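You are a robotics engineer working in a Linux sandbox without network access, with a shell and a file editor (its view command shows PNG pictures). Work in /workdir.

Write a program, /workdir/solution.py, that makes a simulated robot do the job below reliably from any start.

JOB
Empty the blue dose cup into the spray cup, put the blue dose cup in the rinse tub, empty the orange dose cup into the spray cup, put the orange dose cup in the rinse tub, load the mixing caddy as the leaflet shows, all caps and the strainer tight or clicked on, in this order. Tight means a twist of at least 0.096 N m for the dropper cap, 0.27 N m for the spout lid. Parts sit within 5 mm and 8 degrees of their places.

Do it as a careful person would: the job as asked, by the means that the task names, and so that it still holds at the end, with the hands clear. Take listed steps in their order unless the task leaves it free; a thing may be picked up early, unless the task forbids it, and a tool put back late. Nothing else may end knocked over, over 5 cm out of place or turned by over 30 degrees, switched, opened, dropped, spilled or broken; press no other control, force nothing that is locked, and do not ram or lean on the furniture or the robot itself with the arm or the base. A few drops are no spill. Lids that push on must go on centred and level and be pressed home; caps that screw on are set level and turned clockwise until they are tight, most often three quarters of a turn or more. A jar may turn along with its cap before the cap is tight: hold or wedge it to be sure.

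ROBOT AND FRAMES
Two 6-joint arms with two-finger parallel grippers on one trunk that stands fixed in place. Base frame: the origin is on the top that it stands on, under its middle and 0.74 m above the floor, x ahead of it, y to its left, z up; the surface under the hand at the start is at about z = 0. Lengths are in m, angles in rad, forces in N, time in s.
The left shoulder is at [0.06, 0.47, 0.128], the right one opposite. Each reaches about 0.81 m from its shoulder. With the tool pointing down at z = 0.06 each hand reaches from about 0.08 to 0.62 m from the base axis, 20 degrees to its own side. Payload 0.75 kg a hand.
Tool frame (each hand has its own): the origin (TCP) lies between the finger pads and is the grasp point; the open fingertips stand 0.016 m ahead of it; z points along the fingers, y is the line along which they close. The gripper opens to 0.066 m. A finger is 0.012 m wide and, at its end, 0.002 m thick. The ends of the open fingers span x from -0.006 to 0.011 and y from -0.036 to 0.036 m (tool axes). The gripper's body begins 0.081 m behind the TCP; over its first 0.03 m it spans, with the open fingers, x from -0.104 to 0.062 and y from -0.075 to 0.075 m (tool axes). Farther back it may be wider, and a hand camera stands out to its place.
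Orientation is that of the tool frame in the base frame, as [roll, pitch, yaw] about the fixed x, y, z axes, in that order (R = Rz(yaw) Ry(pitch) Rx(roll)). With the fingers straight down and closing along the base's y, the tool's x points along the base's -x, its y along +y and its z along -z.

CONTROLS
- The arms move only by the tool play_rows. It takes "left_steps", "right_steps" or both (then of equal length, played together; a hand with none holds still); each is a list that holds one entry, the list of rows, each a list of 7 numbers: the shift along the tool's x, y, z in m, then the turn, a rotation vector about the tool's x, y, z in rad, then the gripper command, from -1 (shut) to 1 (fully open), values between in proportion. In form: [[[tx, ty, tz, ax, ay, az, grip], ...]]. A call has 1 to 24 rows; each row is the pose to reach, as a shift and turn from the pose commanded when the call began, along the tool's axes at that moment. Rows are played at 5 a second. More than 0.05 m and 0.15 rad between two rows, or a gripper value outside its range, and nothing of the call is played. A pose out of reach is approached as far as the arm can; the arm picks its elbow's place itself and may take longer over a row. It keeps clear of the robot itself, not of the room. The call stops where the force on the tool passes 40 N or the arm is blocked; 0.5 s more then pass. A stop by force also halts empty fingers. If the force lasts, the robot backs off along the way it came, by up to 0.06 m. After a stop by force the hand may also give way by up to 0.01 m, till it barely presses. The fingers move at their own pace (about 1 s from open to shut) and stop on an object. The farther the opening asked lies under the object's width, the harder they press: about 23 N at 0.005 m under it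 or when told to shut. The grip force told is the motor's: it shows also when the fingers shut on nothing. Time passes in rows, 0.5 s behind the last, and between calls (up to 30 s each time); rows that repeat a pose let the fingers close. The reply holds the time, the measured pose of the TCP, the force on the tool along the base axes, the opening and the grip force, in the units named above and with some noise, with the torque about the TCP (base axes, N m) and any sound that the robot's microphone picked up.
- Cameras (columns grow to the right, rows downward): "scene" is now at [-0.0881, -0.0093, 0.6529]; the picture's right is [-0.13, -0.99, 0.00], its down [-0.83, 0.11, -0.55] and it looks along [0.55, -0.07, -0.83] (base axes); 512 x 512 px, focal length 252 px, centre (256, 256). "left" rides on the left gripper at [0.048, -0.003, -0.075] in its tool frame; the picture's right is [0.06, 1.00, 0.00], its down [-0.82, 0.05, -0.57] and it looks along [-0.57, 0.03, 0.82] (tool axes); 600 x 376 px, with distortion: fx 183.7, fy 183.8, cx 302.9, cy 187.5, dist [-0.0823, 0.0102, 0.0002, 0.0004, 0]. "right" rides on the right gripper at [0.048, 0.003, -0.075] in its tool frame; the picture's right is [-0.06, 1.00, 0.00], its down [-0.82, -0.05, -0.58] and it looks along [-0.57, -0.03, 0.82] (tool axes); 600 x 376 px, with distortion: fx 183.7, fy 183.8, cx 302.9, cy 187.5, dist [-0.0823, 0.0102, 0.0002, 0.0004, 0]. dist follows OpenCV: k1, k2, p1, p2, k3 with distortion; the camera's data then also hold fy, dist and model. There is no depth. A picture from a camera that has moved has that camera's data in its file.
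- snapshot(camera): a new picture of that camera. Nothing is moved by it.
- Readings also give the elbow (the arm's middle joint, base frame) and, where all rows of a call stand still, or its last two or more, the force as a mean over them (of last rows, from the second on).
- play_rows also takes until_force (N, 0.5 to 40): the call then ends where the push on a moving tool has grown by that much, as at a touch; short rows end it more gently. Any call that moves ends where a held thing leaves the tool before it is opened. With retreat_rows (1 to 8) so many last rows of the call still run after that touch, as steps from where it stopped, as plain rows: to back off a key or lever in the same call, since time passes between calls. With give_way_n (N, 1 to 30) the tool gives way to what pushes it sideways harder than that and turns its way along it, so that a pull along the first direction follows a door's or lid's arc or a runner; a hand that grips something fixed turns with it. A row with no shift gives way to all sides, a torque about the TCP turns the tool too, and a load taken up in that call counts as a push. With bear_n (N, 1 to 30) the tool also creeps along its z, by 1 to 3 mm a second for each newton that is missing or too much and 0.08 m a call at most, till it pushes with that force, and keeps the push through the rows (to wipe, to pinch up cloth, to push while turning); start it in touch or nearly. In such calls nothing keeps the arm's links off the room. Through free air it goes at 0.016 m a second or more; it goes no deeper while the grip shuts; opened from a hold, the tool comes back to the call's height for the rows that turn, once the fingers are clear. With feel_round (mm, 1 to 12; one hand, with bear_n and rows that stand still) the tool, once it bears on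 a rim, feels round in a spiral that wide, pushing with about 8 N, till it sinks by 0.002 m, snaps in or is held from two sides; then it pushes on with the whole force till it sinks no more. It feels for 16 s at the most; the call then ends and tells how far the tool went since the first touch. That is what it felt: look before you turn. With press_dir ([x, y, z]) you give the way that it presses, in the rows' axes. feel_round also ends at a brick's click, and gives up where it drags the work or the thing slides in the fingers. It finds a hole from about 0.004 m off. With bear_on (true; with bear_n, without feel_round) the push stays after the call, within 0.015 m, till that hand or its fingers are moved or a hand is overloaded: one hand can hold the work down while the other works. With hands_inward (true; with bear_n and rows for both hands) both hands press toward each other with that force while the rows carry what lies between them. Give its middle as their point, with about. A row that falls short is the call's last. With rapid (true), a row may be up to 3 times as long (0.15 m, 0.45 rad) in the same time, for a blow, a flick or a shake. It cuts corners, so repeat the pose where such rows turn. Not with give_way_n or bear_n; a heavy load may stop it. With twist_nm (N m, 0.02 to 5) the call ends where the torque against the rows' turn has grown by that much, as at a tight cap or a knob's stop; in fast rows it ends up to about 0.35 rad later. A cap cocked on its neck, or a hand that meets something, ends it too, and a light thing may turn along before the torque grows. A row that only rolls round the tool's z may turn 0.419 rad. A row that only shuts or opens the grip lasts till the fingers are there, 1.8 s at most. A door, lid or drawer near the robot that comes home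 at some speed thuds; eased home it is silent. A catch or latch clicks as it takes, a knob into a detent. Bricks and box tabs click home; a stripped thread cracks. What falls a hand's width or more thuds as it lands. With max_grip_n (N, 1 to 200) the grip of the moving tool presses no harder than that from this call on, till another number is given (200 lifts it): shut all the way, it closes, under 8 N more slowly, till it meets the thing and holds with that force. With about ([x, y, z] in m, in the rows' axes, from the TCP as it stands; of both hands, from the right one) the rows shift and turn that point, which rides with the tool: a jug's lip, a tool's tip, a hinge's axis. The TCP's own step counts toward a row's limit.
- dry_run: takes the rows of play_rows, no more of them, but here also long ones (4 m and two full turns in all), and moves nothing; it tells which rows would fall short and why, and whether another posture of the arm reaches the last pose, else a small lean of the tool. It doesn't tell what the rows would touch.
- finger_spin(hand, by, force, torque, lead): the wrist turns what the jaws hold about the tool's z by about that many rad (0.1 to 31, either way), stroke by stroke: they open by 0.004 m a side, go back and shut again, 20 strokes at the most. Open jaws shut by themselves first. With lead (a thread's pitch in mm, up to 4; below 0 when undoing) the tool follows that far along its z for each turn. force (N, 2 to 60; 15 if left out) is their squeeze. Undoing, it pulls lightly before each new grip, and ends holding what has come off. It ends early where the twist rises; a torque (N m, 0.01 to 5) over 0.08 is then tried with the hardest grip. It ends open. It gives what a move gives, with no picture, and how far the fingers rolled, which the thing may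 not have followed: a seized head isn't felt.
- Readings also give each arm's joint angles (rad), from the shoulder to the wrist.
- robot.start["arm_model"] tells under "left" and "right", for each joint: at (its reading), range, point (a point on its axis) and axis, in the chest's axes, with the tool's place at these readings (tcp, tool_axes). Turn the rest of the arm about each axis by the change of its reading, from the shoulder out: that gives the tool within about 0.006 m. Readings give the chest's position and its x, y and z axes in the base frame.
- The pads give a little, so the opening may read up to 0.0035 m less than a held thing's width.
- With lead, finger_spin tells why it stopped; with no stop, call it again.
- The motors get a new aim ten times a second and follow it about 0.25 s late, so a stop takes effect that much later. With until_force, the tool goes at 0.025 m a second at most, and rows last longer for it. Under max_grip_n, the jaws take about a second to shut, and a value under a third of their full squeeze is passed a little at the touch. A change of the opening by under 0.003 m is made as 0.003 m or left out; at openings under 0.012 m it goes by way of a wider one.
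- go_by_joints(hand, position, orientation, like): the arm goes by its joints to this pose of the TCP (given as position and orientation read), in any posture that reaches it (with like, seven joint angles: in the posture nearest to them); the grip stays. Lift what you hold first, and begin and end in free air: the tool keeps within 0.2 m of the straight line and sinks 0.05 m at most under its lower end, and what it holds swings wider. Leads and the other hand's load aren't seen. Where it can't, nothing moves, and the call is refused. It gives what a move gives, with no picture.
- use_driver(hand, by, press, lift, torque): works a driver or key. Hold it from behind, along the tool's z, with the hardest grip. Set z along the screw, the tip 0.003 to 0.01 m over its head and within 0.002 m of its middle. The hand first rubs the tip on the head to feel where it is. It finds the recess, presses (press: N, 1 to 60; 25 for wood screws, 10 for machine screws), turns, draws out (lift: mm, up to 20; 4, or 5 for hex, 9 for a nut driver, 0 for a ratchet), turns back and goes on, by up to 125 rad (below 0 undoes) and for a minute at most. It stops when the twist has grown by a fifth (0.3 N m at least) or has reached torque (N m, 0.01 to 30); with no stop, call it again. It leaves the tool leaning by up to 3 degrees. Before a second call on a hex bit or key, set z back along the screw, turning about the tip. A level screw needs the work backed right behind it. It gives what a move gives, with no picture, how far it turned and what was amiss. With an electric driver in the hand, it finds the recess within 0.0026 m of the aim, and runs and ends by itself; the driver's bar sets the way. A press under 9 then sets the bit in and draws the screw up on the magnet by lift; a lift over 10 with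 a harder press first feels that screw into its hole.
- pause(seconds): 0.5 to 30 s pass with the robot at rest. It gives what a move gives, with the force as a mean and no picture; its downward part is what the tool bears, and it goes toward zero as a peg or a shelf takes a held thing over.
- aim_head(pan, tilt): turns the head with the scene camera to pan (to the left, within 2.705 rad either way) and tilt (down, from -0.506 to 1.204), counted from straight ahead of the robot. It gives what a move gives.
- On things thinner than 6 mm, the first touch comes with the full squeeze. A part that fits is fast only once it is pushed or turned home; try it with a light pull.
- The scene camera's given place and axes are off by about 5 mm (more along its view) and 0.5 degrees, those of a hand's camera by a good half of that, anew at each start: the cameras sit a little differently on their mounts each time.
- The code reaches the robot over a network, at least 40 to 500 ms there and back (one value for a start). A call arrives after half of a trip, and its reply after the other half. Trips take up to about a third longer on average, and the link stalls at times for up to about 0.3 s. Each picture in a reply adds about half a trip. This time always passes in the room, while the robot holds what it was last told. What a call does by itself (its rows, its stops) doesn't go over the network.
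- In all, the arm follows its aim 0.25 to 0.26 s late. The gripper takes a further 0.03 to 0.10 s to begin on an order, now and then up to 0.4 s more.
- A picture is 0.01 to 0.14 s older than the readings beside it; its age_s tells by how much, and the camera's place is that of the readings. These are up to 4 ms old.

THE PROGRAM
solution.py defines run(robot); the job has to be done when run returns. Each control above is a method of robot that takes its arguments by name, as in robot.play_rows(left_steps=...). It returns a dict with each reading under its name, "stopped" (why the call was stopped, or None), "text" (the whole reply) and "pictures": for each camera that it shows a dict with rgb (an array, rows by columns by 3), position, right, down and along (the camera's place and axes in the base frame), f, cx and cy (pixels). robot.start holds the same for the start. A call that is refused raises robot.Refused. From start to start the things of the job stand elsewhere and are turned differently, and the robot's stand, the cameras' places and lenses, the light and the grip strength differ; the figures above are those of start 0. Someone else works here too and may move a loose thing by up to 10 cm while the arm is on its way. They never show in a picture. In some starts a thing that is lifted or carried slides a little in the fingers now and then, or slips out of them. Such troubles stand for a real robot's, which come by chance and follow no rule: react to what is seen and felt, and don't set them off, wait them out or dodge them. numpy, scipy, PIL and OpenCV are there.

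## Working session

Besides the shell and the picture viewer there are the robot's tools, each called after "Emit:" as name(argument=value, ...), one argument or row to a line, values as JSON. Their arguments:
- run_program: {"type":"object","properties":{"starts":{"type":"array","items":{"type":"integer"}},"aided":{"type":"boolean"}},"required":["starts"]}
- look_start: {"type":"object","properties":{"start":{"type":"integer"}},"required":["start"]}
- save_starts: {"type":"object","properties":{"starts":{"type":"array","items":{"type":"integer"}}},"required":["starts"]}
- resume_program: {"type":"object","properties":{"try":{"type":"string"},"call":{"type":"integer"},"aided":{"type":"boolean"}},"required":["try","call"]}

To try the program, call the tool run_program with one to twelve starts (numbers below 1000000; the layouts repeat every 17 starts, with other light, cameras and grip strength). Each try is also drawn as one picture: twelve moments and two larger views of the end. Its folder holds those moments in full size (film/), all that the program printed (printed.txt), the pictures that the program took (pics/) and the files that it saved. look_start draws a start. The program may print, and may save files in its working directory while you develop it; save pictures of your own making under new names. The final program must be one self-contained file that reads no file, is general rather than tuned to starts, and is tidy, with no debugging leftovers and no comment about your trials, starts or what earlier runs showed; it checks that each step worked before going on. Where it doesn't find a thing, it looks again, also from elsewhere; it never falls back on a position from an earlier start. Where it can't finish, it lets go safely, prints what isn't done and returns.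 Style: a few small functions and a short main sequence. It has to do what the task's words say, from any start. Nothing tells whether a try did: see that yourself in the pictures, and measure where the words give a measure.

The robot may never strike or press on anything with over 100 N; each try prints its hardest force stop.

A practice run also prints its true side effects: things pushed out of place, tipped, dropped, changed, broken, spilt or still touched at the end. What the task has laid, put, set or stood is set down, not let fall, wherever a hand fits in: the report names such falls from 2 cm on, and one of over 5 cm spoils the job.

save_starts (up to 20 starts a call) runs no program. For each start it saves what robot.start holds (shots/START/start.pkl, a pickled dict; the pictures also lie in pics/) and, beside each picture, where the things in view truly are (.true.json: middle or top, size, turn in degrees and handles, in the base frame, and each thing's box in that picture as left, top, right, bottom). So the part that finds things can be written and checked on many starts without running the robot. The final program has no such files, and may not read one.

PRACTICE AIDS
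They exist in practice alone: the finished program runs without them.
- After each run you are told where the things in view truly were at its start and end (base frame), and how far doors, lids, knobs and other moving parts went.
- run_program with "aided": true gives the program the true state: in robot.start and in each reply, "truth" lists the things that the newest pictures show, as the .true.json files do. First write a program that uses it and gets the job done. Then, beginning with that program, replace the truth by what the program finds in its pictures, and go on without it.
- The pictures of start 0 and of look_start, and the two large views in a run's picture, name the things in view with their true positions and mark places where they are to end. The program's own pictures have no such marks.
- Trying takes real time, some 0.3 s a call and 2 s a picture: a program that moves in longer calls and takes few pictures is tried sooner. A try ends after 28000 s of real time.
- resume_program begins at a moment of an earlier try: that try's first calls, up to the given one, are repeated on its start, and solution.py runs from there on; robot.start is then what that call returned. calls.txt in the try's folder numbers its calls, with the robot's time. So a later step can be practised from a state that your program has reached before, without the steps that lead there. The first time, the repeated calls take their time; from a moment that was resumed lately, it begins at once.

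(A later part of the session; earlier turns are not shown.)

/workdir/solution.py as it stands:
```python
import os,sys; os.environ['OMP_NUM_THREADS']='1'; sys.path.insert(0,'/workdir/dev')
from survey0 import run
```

View /workdir/view/a.png

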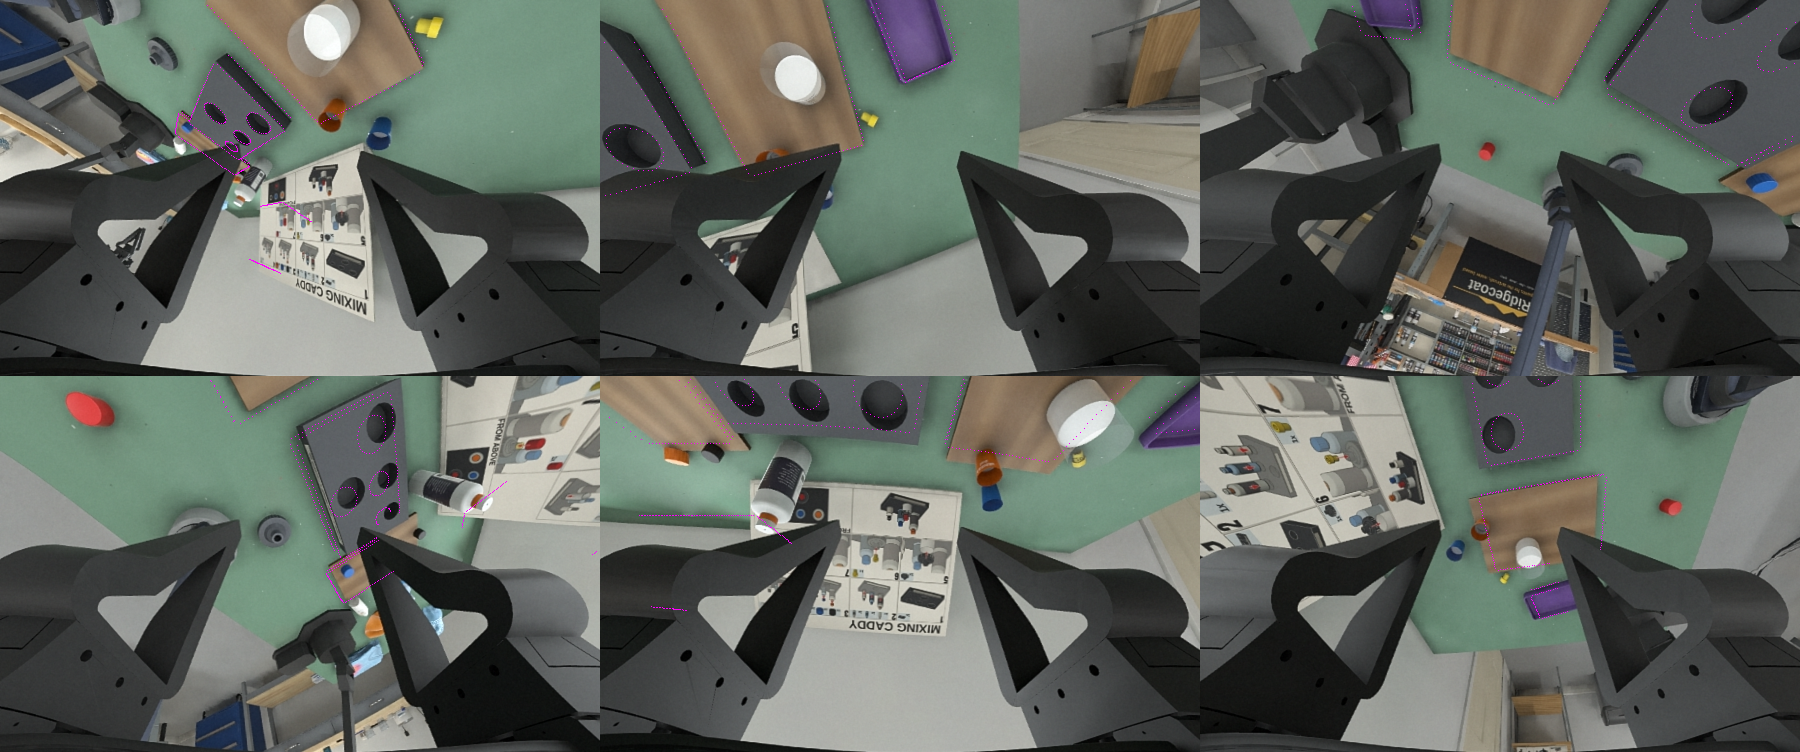

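```bash
cd /workdir; ls; ls dev src dev/src 2>/dev/null; wc -l dev/src/*.py src/*.py 2>/dev/null
```

```text
dev
pics
runs
shots
solution.py
src
start0
view
dev:
D.pkl
P0.pkl
W0.pkl
X.pkl
__pycache__
a1.py
a2.py
a3.py
a4.py
a5.py
a6.py
a7.py
b1.py
b2.py
b3.py
b4.py
build.py
cad0.py
dv.py
kin0.py
lib.py
mask_left.npy
mask_right.npy
pal.pkl
survey0.py
vis0.py

src:
p1_geometry.py
p2_shapes.py
p2b_things.py
p3_vision.py
p4_world.py
p5_motion.py
p6_looking.py
  144 src/p1_geometry.py
  159 src/p2_shapes.py
   56 src/p2b_things.py
  160 src/p3_vision.py
  350 src/p4_world.py
  191 src/p5_motion.py
   16 src/p6_looking.py
 1076 total
```

```bash
cd /workdir; cat src/p1_geometry.py src/p2_shapes.py src/p2b_things.py
```

```text
"""Pours both dose cups into the spray cup, rinses them and loads the mixing caddy.

All things are known by their shapes and colours. One Kalman filter holds their poses together with
the errors of the arms and cameras, and each picture corrects it through the outlines that it shows.
Grips, paths and pours are chosen by trying many of them against that model.
"""
from dataclasses import dataclass
from functools import lru_cache

import cv2
import numpy as np
from scipy.ndimage import gaussian_filter1d
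from scipy.spatial import ConvexHull
from scipy.spatial.transform import Rotation

MM = 0.001
DEG = np.pi / 180
X, Y, Z = 0, 1, 2
UP = np.array([0.0, 0.0, 1.0])


class Trouble(Exception):
    """A step did not work."""


# ---------------------------------------------------------------- poses (4 x 4, single or stacked)

def shift(x=0.0, y=0.0, z=0.0):
    place = np.stack(np.broadcast_arrays(x, y, z), -1)
    pose = np.tile(np.eye(4), place.shape[:-1] + (1, 1))
    pose[..., :3, 3] = place
    return pose


def turn(axis, angle):
    pose = np.tile(np.eye(4), np.shape(angle) + (1, 1))
    i, j = (axis + 1) % 3, (axis + 2) % 3
    pose[..., i, i] = pose[..., j, j] = np.cos(angle)
    pose[..., j, i], pose[..., i, j] = np.sin(angle), -np.sin(angle)
    return pose


def pose_of(place, rotation):
    pose = shift(*np.moveaxis(np.asarray(place, float), -1, 0))
    pose[..., :3, :3] = rotation
    return pose


def nudge(step):
    """The pose that a shift and a rotation vector make."""
    step = np.asarray(step, float)
    return pose_of(step[..., :3], Rotation.from_rotvec(step[..., 3:]).as_matrix())


def inverse(pose):
    back = np.swapaxes(pose[..., :3, :3], -1, -2)
    return pose_of(-(back @ pose[..., :3, 3:])[..., 0], back)


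def gap(start, end):
    """Shift and rotation vector from one pose to another, in the axes of the first."""
    step = inverse(start) @ end
    return np.concatenate([step[..., :3, 3], Rotation.from_matrix(step[..., :3, :3]).as_rotvec()], -1)


def carry(pose, points):
    return points @ np.swapaxes(pose[..., :3, :3], -1, -2) + pose[..., None, :3, 3]


def adjoint(pose):
    """Takes a small step in the axes of this pose to the same step in the axes of its parent."""
    rotation = pose[:3, :3]
    return np.block([[rotation, np.cross(pose[:3, 3], rotation.T).T], [np.zeros((3, 3)), rotation]])


def norm(vectors):
    return np.sqrt(np.einsum("...i,...i", vectors, vectors))


def unit(vectors):
    return vectors / (norm(vectors)[..., None] + 1e-12)


def along(place, axis, toward=(0.6, 0.64, 0.48)):
    """The pose at a place with its z along an axis and its x as near to a direction as can be."""
    axis = np.broadcast_to(unit(np.asarray(axis, float)), np.shape(place))
    side = unit(np.cross(axis, toward))
    return pose_of(place, np.stack([np.cross(side, axis), side, axis], -1))


def tilt_of(pose):
    return np.arccos(np.clip(pose[..., 2, 2], -1, 1))


def grid(*axes):
    return np.stack(np.meshgrid(*axes, indexing="ij"), -1).reshape(-1, len(axes))


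# ---------------------------------------------------------------- the arms' build

SHOULDERS = {"left": (0.06, 0.47, 0.128), "right": (0.06, -0.47, 0.128)}
JOINT_SIGNS = {"left": np.array([-1, 1, 1, -1, 1, -1]), "right": np.ones(6)}
UPPER_ARM, UPPER_BEND = np.hypot(0.06, 0.3), np.arctan2(0.06, 0.3)
FOREARM, HAND = 0.3, 0.1997
JOINTS_LOW = np.array([-2.6, -1.7, 0.5, -2.9, 0.2, -2.95])
JOINTS_HIGH = np.array([2.6, 1.17, 3.0, 2.9, 2.14, 2.95])
OPENING = 0.066


def camera_mount(side):
    sign = 1 if side == "right" else -1
    rotation = Rotation.from_euler("xyz", [-35.1, 0, 90 + sign * 3.43], degrees=True)
    return pose_of([0.0477, sign * 0.0028, -0.0748], rotation.as_matrix())


def link_poses(q):
    """Poses of elbow, wrist and tool, seen from the shoulder."""
    q = np.moveaxis(q, -1, 0)
    elbow = turn(Z, q[0]) @ turn(Y, q[1]) @ shift(0.06, 0, 0.3) @ turn(Y, q[2])
    wrist = elbow @ shift(z=FOREARM) @ turn(Z, q[3]) @ turn(Y, q[4])
    return elbow, wrist, wrist @ turn(Z, q[5]) @ shift(z=HAND)


def joints_for(tool):
    """Joint angles, with the elbow up, for tool poses seen from the shoulder; a straight arm if too far."""
    wrist = tool[..., :3, 3] - HAND * tool[..., :3, 2]
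    waist = np.arctan2(wrist[..., 1], wrist[..., 0])
    cosine = (norm(wrist) ** 2 - UPPER_ARM ** 2 - FOREARM ** 2) / (2 * UPPER_ARM * FOREARM)
    bend = np.arccos(np.clip(cosine, -1, 1))
    lean = (np.arctan2(norm(wrist[..., :2]), wrist[..., 2])
            - np.arctan2(FOREARM * np.sin(bend), UPPER_ARM + FOREARM * np.cos(bend)))
    rest = turn(Y, -lean - bend) @ turn(Z, -waist) @ tool
    return np.stack([waist, lean - UPPER_BEND, bend + UPPER_BEND, np.arctan2(rest[..., 1, 2], rest[..., 0, 2]),
                     tilt_of(rest), np.arctan2(rest[..., 2, 1], -rest[..., 2, 0])], -1)


def gravity_loads(q):
    """How hard the arm's own weight pulls on each joint, about 1 at the most."""
    upper, fore = q[..., 1] + UPPER_BEND, q[..., 1] + q[..., 2]
    sin_roll, cos_roll, sin_pitch, cos_pitch = np.sin(q[..., 3]), np.cos(q[..., 3]), np.sin(q[..., 4]), np.cos(q[..., 4])
    hand = np.cos(fore) * cos_roll * sin_pitch + np.sin(fore) * cos_pitch
    return np.stack([0 * fore, 0.5 * np.sin(upper) + 0.4 * np.sin(fore) + 0.1 * hand,
                     0.78 * np.sin(fore) + 0.22 * hand, -np.sin(fore) * sin_roll * sin_pitch,
                     np.sin(fore) * cos_roll * cos_pitch + np.cos(fore) * sin_pitch, 0 * fore], -1)


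# ---------------------------------------------------------------- shapes

GROUND, TABLE, WOOD, BLACK, GREY, SLATE, WHITE, ORANGE, BLUE, SKY, YELLOW, RED, PURPLE, CLEAR, OTHER = range(15)
EDGE = np.dtype([("point", float, 3), ("tangent", float, 3), ("outward", float, 3),
                 ("inner", int), ("outer", int), ("liquid", bool)])


def edges(point, tangent, outward, inner, outer):
    """Points of an outline with the colours on both sides."""
    found = np.zeros(len(point), EDGE)
    for field, value in zip(EDGE.names, (point, tangent, outward, inner, outer)):
        found[field] = value
    return found


def circle(count):
    angle = np.arange(count) * 2 * np.pi / count
    return np.stack([np.cos(angle), np.sin(angle), 0 * angle], -1)


class Lathe:
    """A round shape with its foot at z = 0.

    The profile runs up the outside as (radius, height, rounding, colour from here on), in mm.
    """

    CELL, BORDER = 0.25 * MM, 0.05

    def __init__(self, *profile):
        corners = np.array([row[:2] for row in profile], float) * MM
        rings = [(*corners[0], profile[0][3], False)]
        for i, (_, _, rounding, colour) in enumerate(profile[1:-1], 1):
            before, after = unit(corners[i] - corners[i - 1]), unit(corners[i + 1] - corners[i])
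            marked = colour != rings[-1][2] or (before @ after < 0.7 and rounding < 2)
            if rounding:
                start, end = corners[i] - rounding * MM * before, corners[i] + rounding * MM * after
                middle = 0.2 * (start + end) + 0.6 * corners[i]
                rings += [(*start, rings[-1][2], False), (*middle, colour, marked), (*end, colour, False)]
            else:
                rings.append((*corners[i], colour, marked))
        rings.append((*corners[-1], OTHER, False))
        self.r, self.z, self.colours, self.marked = map(np.array, zip(*rings))
        self.radius, self.height = self.r.max(), self.z.max()
        self.middle, self.reach = UP * self.height / 2, np.hypot(self.radius, self.height / 2)
        levels = np.linspace(0, self.height, int(self.height / 0.012) + 2)[1:-1]
        r, z = np.r_[self.r, np.interp(levels, self.z, self.r)], np.r_[self.z, levels]
        self.skin = (r[:, None, None] * circle(12) + z[:, None, None] * UP).reshape(-1, 3)
        self.field = self.distance_map()
        self.opaque = self

    def distance_map(self):
        cells = np.stack([self.r, self.z + self.BORDER], -1) / self.CELL
        size = (np.array([self.height + 2 * self.BORDER, self.radius + self.BORDER]) / self.CELL).astype(int)
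        solid = cv2.fillPoly(np.zeros(size, np.uint8), [cells.round().astype(np.int32)], 1)
        return self.CELL * (cv2.distanceTransform(1 - solid, cv2.DIST_L2, 5) - cv2.distanceTransform(solid, cv2.DIST_L2, 5))

    def distance(self, points):
        rows = np.clip((points[..., 2] + self.BORDER) / self.CELL + 0.5, 0, self.field.shape[0] - 1)
        columns = np.minimum(norm(points[..., :2]) / self.CELL + 0.5, self.field.shape[1] - 1)
        return self.field[rows.astype(int), columns.astype(int)]

    def outline(self, eye):
        """Rims, creases and side lines as an eye sees them, the hidden ones included."""
        step = unit(np.stack([np.diff(self.r), np.diff(self.z)], -1))
        radial = circle(48)
        points = self.r[:, None, None] * radial + self.z[:, None, None] * UP
        runs = step[:, :1, None] * radial + step[:, 1:, None] * UP
        normals = step[:, 1:, None] * radial - step[:, :1, None] * UP
        facing = (normals * (eye - points[:-1])).sum(-1) > 0
        convex = step[:-1, 0] * step[1:, 1] - step[:-1, 1] * step[1:, 0] > -1e-6
        below, above = facing[:-1], facing[1:]
        i, k = np.nonzero(((below != above) & convex[:, None]) | (below & above & self.marked[1:-1, None]))
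        from_below = below[i, k]
        rims = edges(points[i + 1, k], np.cross(UP, radial[k]), np.where(from_below[:, None], runs[i, k], -runs[i + 1, k]),
                     self.colours[i + ~from_below], np.where(from_below & above[i, k], self.colours[i + 1], OTHER))
        return np.concatenate([rims, self.side_lines(eye, step)])

    def facing(self, poses, eye):
        """The same poses, spun so that their x points toward the eye."""
        return along(poses[:, :3, 3], poses[:, :3, 2], eye - poses[:, :3, 3])

    def side_lines(self, eye, step):
        way = np.r_[0, np.cumsum(np.hypot(np.diff(self.r), np.diff(self.z)))]
        spots = np.arange(MM, way[-1], min(self.radius / 8, 3 * MM))
        band = np.searchsorted(way, spots) - 1
        r, z, (dr, dz) = np.interp(spots, way, self.r), np.interp(spots, way, self.z), step[band].T
        cosine = (r + dr * (eye[2] - z) / np.maximum(dz, 1e-6)) / (norm(eye[:2]) + 1e-9)
        seen = np.tile(np.nonzero((dz > 0.3) & (np.abs(cosine) < 0.97))[0], 2)
        angle = np.arctan2(eye[1], eye[0]) + np.arccos(cosine[seen]) * np.repeat([1, -1], len(seen) // 2)
        radial = np.stack([np.cos(angle), np.sin(angle), 0 * angle], -1)
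        r, z, dr, dz = (value[seen, None] for value in (r, z, dr, dz))
        return edges(r * radial + z * UP, dr * radial + dz * UP, dz * radial - dr * UP, self.colours[band[seen]], OTHER)


class ClearCup(Lathe):
    """A cup of which mostly the white paint in it shows."""

    def __init__(self, radius, height, level):
        super().__init__((0, 0, 0, CLEAR), (radius, 0, 1, CLEAR), (radius, height, 0, CLEAR), (0, height, 0, CLEAR))
        self.opaque = Lathe((0, 0, 0, WHITE), (radius - 0.3, 0, 2, WHITE), (radius - 0.3, level, 0, WHITE), (0, level, 0, WHITE))

    def outline(self, eye):
        paint, wall = self.opaque.outline(eye), super().outline(eye)
        depth = self.opaque.height - paint["point"][:, 2]
        paint["liquid"] = depth < 1e-6
        return np.concatenate([paint[paint["liquid"] | (depth > 0.006)], wall[wall["point"][:, 2] > self.opaque.height + 0.015]])


class Block:
    """A shape between two level rectangles, each given as (z, x from, x to, y from, y to) in mm."""

    def __init__(self, low, high, top=BLACK, side=BLACK, holes=(), spacing=22):
        self.corners = MM * np.array([[(x0, y0, z), (x1, y0, z), (x1, y1, z), (x0, y1, z)] for z, x0, x1, y0, y1 in (low, high)])
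        points = self.corners.reshape(-1, 3)
        self.planes = np.unique(ConvexHull(points).equations.round(6) + 0.0, axis=0)
        self.middle, self.height = points.mean(0), high[0] * MM
        self.reach = norm(points - self.middle).max()
        self.top, self.side, self.holes, self.colours = top, side, holes, np.array([top])
        self.skin = self.surface_points(np.multiply(spacing, MM))
        self.opaque = self

    def surface_points(self, spacing):
        size = np.ptp(self.corners.reshape(-1, 3), axis=0)
        shares = grid(*(np.linspace(0, 1, int(count) + 2) for count in size / spacing))
        shares = shares[(shares % 1 == 0).any(-1)]
        low, high = ((1 - shares) * level[0] + shares * level[2] for level in self.corners)
        return low + shares[:, 2:] * (high - low)

    def distance(self, points):
        distance = (self.planes[:, :3] @ points.reshape(-1, 3).T + self.planes[:, 3:]).max(0).reshape(points.shape[:-1])
        for x, y, radius, floor in self.holes:
            distance = np.maximum(distance, np.minimum(radius - norm(points[..., :2] - (x, y)), points[..., 2] - floor))
        return distance

    def facing(self, poses, eye):
        return poses

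    def outline(self, eye):
        found = []
        for i in range(4):
            (low_from, high_from), (low_to, high_to) = self.corners[:, i], self.corners[:, (i + 1) % 4]
            tangent = unit(low_to - low_from)
            slope = unit(np.cross(np.cross(tangent, high_from - low_from), tangent))
            facing = np.cross(tangent, slope) @ (eye - low_from) > 0
            lines = [(high_from, high_to, np.cross(tangent, UP), self.top, self.side if facing else OTHER)]
            for start, end, outward, inner, outer in lines + [(low_from, low_to, -slope, self.side, OTHER)] * bool(facing):
                points = np.linspace(start, end, int(norm(end - start) / (6 * MM)) + 2)[1:-1]
                found.append(edges(points, tangent, outward, inner, outer))
        for x, y, radius, _ in self.holes:
            radial = circle(32)
            found.append(edges((x, y, self.height) + radius * radial, np.cross(UP, radial), -radial, self.top, self.side))
        return np.concatenate(found)


def slab(length, width, height, top, side, holes=()):
    rectangle = (-length / 2, length / 2, -width / 2, width / 2)
    return Block((0, *rectangle), (height, *rectangle), top, side, holes)


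def dose_cup(colour):
    return Lathe((0, 0, 0, colour), (14, 0, 0.5, colour), (17.6, 44, 0, colour), (0, 44, 0, colour))


def bottle(radius, shoulder, neck_foot, neck_radius, collar_top, height, colour, collar, *labels):
    return Lathe((0, 0, 0, colour), (radius, 0, 2.5, colour), *((radius, z, 0, band) for z, band in labels),
                 (radius, shoulder, 3, colour), (neck_radius, neck_foot, 0, collar), (neck_radius, collar_top, 0, colour),
                 (neck_radius, height, 0.3, colour), (0, height, 0, colour))


def cap(radius, height, colour):
    return Lathe((0, 0, 0, colour), (radius, 0, 0.3, colour), (radius, height, 1, colour), (0, height, 0, colour))


HOLES = {"reducer": (0.038, 0.080, 0.0265, 0.006), "gloss": (0.038, -0.005, 0.022, 0.006),
         "paint": (0.038, -0.080, 0.019, 0.006), "spray cup": (-0.038, 0.0, 0.027, 0.006)}
FLATS = {
    "caddy": slab(160, 250, 32, SLATE, BLACK, tuple(HOLES.values())),
    "cup board": slab(250, 180, 8, WOOD, WOOD),
    "bottle board": slab(250, 160, 8, WOOD, WOOD),
    "rinse tub": slab(160, 90, 22, PURPLE, PURPLE),
    "leaflet": Block((0, 0, 190, -210, 210), (266, 130, 134, -210, 210), WHITE, WHITE),
}
PARTS = {
    "reducer": bottle(25.6, 122.3, 128.5, 11.6, 137.7, 148, WHITE, ORANGE, (40, GREY), (100, WHITE)),
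    "gloss": bottle(21.1, 92.4, 98.5, 10.6, 107.8, 118, SKY, BLUE, (31.5, GREY), (70, SKY)),
    "paint": bottle(18.1, 70.5, 77.5, 9.6, 86.5, 97, WHITE, BLACK),
    "spray cup": ClearCup(26, 82, 44),
    "blue dose cup": dose_cup(BLUE),
    "orange dose cup": dose_cup(ORANGE),
    "spout lid": Lathe((0, 0, 0, GREY), (29.9, 0, 0.5, GREY), (29.9, 13.8, 1, GREY), (20, 13.8, 0, GREY), (16, 20, 0, GREY),
                       (10, 20, 0, GREY), (10, 34, 0.3, GREY), (6.5, 34, 0, BLACK), (0, 34, 0, BLACK)),
    "orange cap": cap(14.65, 19, ORANGE),
    "blue cap": cap(13.65, 19, BLUE),
    "black cap": cap(12.65, 19, BLACK),
    "dust cap": cap(13.7, 28.3, RED),
    "strainer": Lathe((0, 0, 0, YELLOW), (6.1, 0, 0.5, YELLOW), (6.1, 13.3, 0, YELLOW), (8.5, 13.3, 0, YELLOW),
                      (8.5, 22.3, 0.3, YELLOW), (0, 22.3, 0, YELLOW)),
}
FINGERS = [(sign, Block((z0, x0, x1, *sorted((sign * y0, sign * y1))), (z1, x2, x3, *sorted((sign * y2, sign * y3))), spacing=spacing))
           for sign in (1, -1) for z0, x0, x1, y0, y1, z1, x2, x3, y2, y3, spacing in
           ((-45, -23, 25, 6, 27, 16, -3, 10.5, 0, 3, (30, 30, 7)), (-78, -27, 27, 6, 30, -45, -25, 27, 6, 30, 25))]
HAND_BLOCKS = [Block((z0, *rectangle), (z1, *rectangle)) for z0, z1, *rectangle in
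               ((-111, -78, -31, 31, -76, 76), (-142, -84, -105, -30, -31, 31), (-99, -73, 30, 64, -23, 23), (-215, -111, -32, 36, -34, 34))]
FOREARM_BLOCK = Block((-30, -28, 28, -36, 36), (325, -28, 28, -36, 36), spacing=35)
UPPER_ARM_BLOCK = Block((0, -25, 25, -45, 45), (320, -25, 80, -45, 45), spacing=30)
PEDESTAL = Lathe((0, 0, 0, BLACK), (110, 0, 0, BLACK), (110, 16, 0, BLACK), (72, 16, 0, BLACK), (72, 160, 0, BLACK), (0, 160, 0, BLACK))
POLE_FOOT, POLE = cap(52, 30, SLATE), Block((0, -34, 34, -30, 30), (560, -125, -80, -24, 24))
FIXTURES = [(PEDESTAL, shift(*place[:2])) for place in SHOULDERS.values()] + [(POLE_FOOT, shift()), (POLE, shift())]
TABLE_LOW, TABLE_HIGH = np.array([-0.04, -0.70]), np.array([0.72, 0.54])
FLOOR_HEIGHTS = {"caddy": 0.032, "cup board": 0.008, "bottle board": 0.008, "rinse tub": 0.004}
STANDING_OR_LYING = ((False, [0]), (True, np.arange(0, 360, 15) * DEG))
WAYS_TO_REST = {**{name: ((False, np.arange(-24, 25, 4) * DEG),) for name in FLATS},
                "rinse tub": ((False, np.arange(-90, 90, 6) * DEG),), "spout lid": STANDING_OR_LYING[:1]}
```

```bash
cd /workdir; cat src/p3_vision.py src/p6_looking.py; cat dev/build.py
```

```text
# ---------------------------------------------------------------- pictures

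TABLE_RGB = np.array([119, 148, 127], np.float32)
# Ranges of hue, saturation and brightness, in the light that gives the table TABLE_RGB.
PALETTE = (
    (TABLE, (-170, -120), (0.045, 0.14), (-0.9, 0.4)),
    (GROUND, (-170, -120), (0.05, 0.14), (-0.8, 0.4)),
    (GROUND, (-65, -25), (0.06, 0.16), (-0.6, 0.4)),
    (WOOD, (-65, -25), (0.045, 0.14), (-1.3, 0.35)),
    (BLACK, (-360, 360), (-1, 0.045), (-9, -0.35)),
    (BLACK, (-360, 360), (-1, 0.11), (-9, -0.95)),
    (GREY, (-360, 360), (-1, 0.042), (-9, 0.2)),
    (GREY, (-360, 360), (-1, 0.11), (-9, -0.95)),
    (SLATE, (-360, 360), (-1, 0.035), (-0.55, 0.0)),
    (WHITE, (-360, 360), (-1, 0.045), (-0.12, 9)),
    (ORANGE, (-62, -20), (0.165, 1), (-9, 9)),
    (BLUE, (98, 142), (0.115, 1), (-9, 0.5)),
    (BLUE, (95, 155), (0.06, 1), (-9, -0.5)),
    (SKY, (100, 170), (0.025, 0.22), (-0.45, 9)),
    (YELLOW, (-108, -66), (0.12, 1), (-0.9, 9)),
    (RED, (-14, 14), (0.16, 1), (-9, 9)),
    (PURPLE, (42, 88), (0.07, 1), (-9, 0.4)),
)


@lru_cache
def colour_table():
    """How surely each shade is each colour, from 0 to 1."""
    red, green, blue = grid(*[np.arange(80) * 4.0 + 2] * 3).T
    total = red + green + blue + 30
    features = (np.arctan2(blue - green, red - green) / DEG, np.hypot(blue - green, red - green) / total,
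                np.log(total / (TABLE_RGB.sum() + 30)))
    table = np.zeros((len(total), OTHER + 1), np.float32)
    for colour, *ranges in PALETTE:
        inside = [np.clip(0.5 + np.minimum(value - low, high - value) / blur, 0, 1)
                  for value, (low, high), blur in zip(features, ranges, (12, 0.025, 0.2))]
        table[:, colour] = np.maximum(table[:, colour], np.prod(inside, 0))
    return table


def shade_of(rgb):
    cell = np.clip(rgb / 4, 0, 79).astype(np.int32)
    return (cell[..., 0] * 80 + cell[..., 1]) * 80 + cell[..., 2]


class View:
    """A picture with the camera that took it and the robot's parts as they stood."""

    def __init__(self, camera, picture, robot_bodies):
        self.camera, self.rgb, self.robot_bodies = camera, picture["rgb"], robot_bodies
        axes = Rotation.from_matrix(np.stack([picture["right"], picture["down"], picture["along"]], -1))
        self.setting = camera.setting(pose_of(picture["position"], axes.as_matrix()))
        self.focal = np.array([picture["f"], picture.get("fy", picture["f"])])
        self.centre = np.array([picture["cx"], picture["cy"]]) - 0.5
        self.lens = picture.get("dist", np.zeros(5))
        pixels = self.rgb[::2, ::2].reshape(-1, 3).astype(np.float32)
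        table = pixels[(pixels[:, 1] > 1.15 * pixels[:, 0]) & (pixels[:, 1] > 1.08 * pixels[:, 2]) & (pixels[:, 1] > 50)]
        if len(table) > 1500:
            camera.gain = TABLE_RGB / np.median(table, 0)
        self.gain, self.shades = camera.gain, shade_of(self.rgb * camera.gain)
        self.refresh()

    def refresh(self):
        self.pose = self.camera.camera_at(self.setting)
        self.eye = self.pose[:3, 3]

    def project(self, points):
        """Pixels of points, and whether they lie in the picture."""
        x, y, depth = (self.pose[:3, :3].T @ (points - self.eye).reshape(-1, 3).T).reshape(3, *points.shape[:-1])
        x, y = x / np.maximum(depth, 1e-3), y / np.maximum(depth, 1e-3)
        (k1, k2, p1, p2), square = self.lens[:4], x * x + y * y
        scale = 1 + square * (k1 + k2 * square) + 2 * (p2 * x + p1 * y)
        column = (x * scale + square * p2) * self.focal[0] + self.centre[0]
        row = (y * scale + square * p1) * self.focal[1] + self.centre[1]
        inside = (column > 3) & (row > 3) & (column < self.rgb.shape[1] - 4) & (row < self.rgb.shape[0] - 4) & (square < 5)
        return np.stack([column, row], -1).clip(-100, 1000), inside

    def shades_at(self, points):
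        pixels, inside = self.project(points)
        cells = (pixels * inside[..., None] + 0.5).astype(int)
        return self.shades[cells[..., 1], cells[..., 0]], inside

    def strips(self, pixels, normals, offsets):
        """The colours along a line across each outline point."""
        lines = pixels[:, None] + offsets[:, None] * normals[:, None]
        image, sideways = self.rgb.astype(np.float32), normals[:, None, ::-1] * (1, -1)
        return sum(cv2.remap(image, (lines + k * sideways).astype(np.float32), None, cv2.INTER_CUBIC, borderMode=cv2.BORDER_REPLICATE)
                   for k in (-1, 0, 1)) * (self.gain / 3)


def hidden(eye, points, bodies, margin):
    """Whether the lines of sight to points pass through one of the bodies, or nearer to it than the margin."""
    length, rays = norm(points - eye), unit(points - eye)
    blocked = np.zeros(len(points), bool)
    for shape, pose in bodies:
        middle = pose[:3, :3] @ shape.opaque.middle + pose[:3, 3] - eye
        nearest = rays @ middle
        half = np.sqrt(np.maximum((shape.opaque.reach + margin) ** 2 - middle @ middle + nearest ** 2, 0))
        start, end = np.maximum(nearest - half, 0), np.minimum(nearest + half, length - 2 * MM)
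        near = np.nonzero((start < end) & ~blocked)[0]
        if not len(near):
            continue
        way = np.linspace(start[near], end[near], 24, axis=-1)
        distance = shape.opaque.distance(carry(inverse(pose), eye + way[..., None] * rays[near, None]))
        blocked[near] = (distance < np.minimum(0.1 * (length[near, None] - way) - 0.8 * MM, margin)).any(-1)
    return blocked


def find_edges(view, outline, pixels, normals, reach):
    """For each outline point: how far out along its normal the fitting edge lies, and how sure that is."""
    offsets = np.arange(-np.ceil(reach.max()) - 4, np.ceil(reach.max()) + 4.1, 0.5)
    strips = view.strips(pixels, normals, offsets)
    strength = 2 * norm(gaussian_filter1d(strips, 1.2, axis=1, order=1))
    inner = gaussian_filter1d(colour_table()[shade_of(strips), outline["inner"][:, None]], 1.0, axis=1)
    before, behind = np.roll(inner, 4, 1), np.roll(inner, -4, 1)
    clear, crease = (outline["inner"] == CLEAR)[:, None], (outline["inner"] == outline["outer"])[:, None]
    fine = np.clip((5 - reach[:, None]) / 2.5, 0, 1)
    colours = np.where(crease, 0, np.maximum(before - behind, 0)) + fine * np.where(clear, 0.5, 0.08 + 0.3 * before)
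    peak = (strength >= np.roll(strength, 1, 1)) & (strength >= np.roll(strength, -1, 1)) & (np.abs(offsets) <= reach[:, None])
    sureness = peak * np.clip((strength - 2) / 6, 0, 1) * colours
    best = (sureness * np.sqrt(np.minimum(strength, 25)) * np.exp(-(offsets / reach[:, None]) ** 2)).argmax(1).clip(1, len(offsets) - 2)
    rows = np.arange(len(best))
    left, middle, right = (strength[rows, best + k] for k in (-1, 0, 1))
    between = np.clip((left - right) / np.minimum(left - 2 * middle + right, -1e-6), -1, 1)
    return offsets[best] + 0.25 * between, np.minimum(sureness[rows, best], 1)


@lru_cache(None)
def sketch(shape, direction):
    """Pairs of points just inside and outside a shape's outline, and its colour there, from a rough direction."""
    eye = shape.middle + 0.4 * unit(np.array(direction) + 0.01)
    outline = shape.outline(eye)
    outline = outline[(outline["inner"] != outline["outer"]) & (outline["inner"] != CLEAR)]
    outline = outline[~hidden(eye, outline["point"], [(shape, np.eye(4))], -0.5 * MM)]
    outline = outline[np.linspace(0, len(outline) - 1, min(len(outline), int(24 + 400 * shape.reach))).astype(int)]
    sight = unit(outline["point"] - eye)
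    across = unit(np.cross(outline["tangent"], sight))
    across *= np.sign((across * outline["outward"]).sum(-1, keepdims=True)) * np.clip(shape.reach / 5, 3 * MM, 4.5 * MM)
    return np.stack([outline["point"] - across, outline["point"] + across], 1), outline["inner"]


def resemblance(view, shape, poses):
    """How well a picture shows a shape at each of many poses, 1 at best; the more poses, the fewer points."""
    stride = 1 + min(len(poses) // 700, 3)
    poses = shape.facing(poses, view.eye)
    eyes = carry(inverse(poses), view.eye[None])[:, 0]
    directions = np.round(4 * unit(eyes - shape.middle)).astype(int)
    groups, scores = directions @ (100, 10, 1), np.zeros(len(poses))
    for group in np.unique(groups):
        members = groups == group
        direction = directions[members.argmax()]
        pairs, colours = (values[::stride] for values in sketch(shape, tuple(direction)))
        shades, inside = view.shades_at(carry(poses[members], pairs.swapaxes(0, 1)[:, None]))
        inner, outer = colour_table()[shades, colours]
        ground_inside, ground_outside = colour_table()[shades, np.where(colours == WOOD, TABLE, GROUND)]
        votes = inner * (1 - 0.85 * outer) + 0.45 * (1 - inner) * ((1 - ground_inside) * ground_outside - ground_inside)
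        scores[members] = (inside.all(0) * votes).sum(-1) / np.maximum(inside.all(0).sum(-1), 0.6 * len(colours))
    return scores


# ---------------------------------------------------------------- looking

class Cell:
    """The robot with what it believes."""

    def __init__(self, robot):
        belief = Belief()
        self.robot, self.arms = robot, [Arm(robot, belief, name) for name in SHOULDERS]
        self.world = World(belief, self.arms)
        for arm in self.arms:
            arm.take_command()

    def picture(self, camera):
        return self.world.view(camera, self.robot.snapshot(camera=camera.name)["pictures"][camera.name])
"""python3 build.py -> /workdir/dev/lib.py (all parts concatenated); `final` also writes solution.py"""
import glob,sys
src=''.join(open(f).read() for f in sorted(glob.glob('/workdir/src/p*.py')))
open('/workdir/dev/lib.py','w').write(src)
if 'final' in sys.argv: open('/workdir/solution.py','w').write(src)
```

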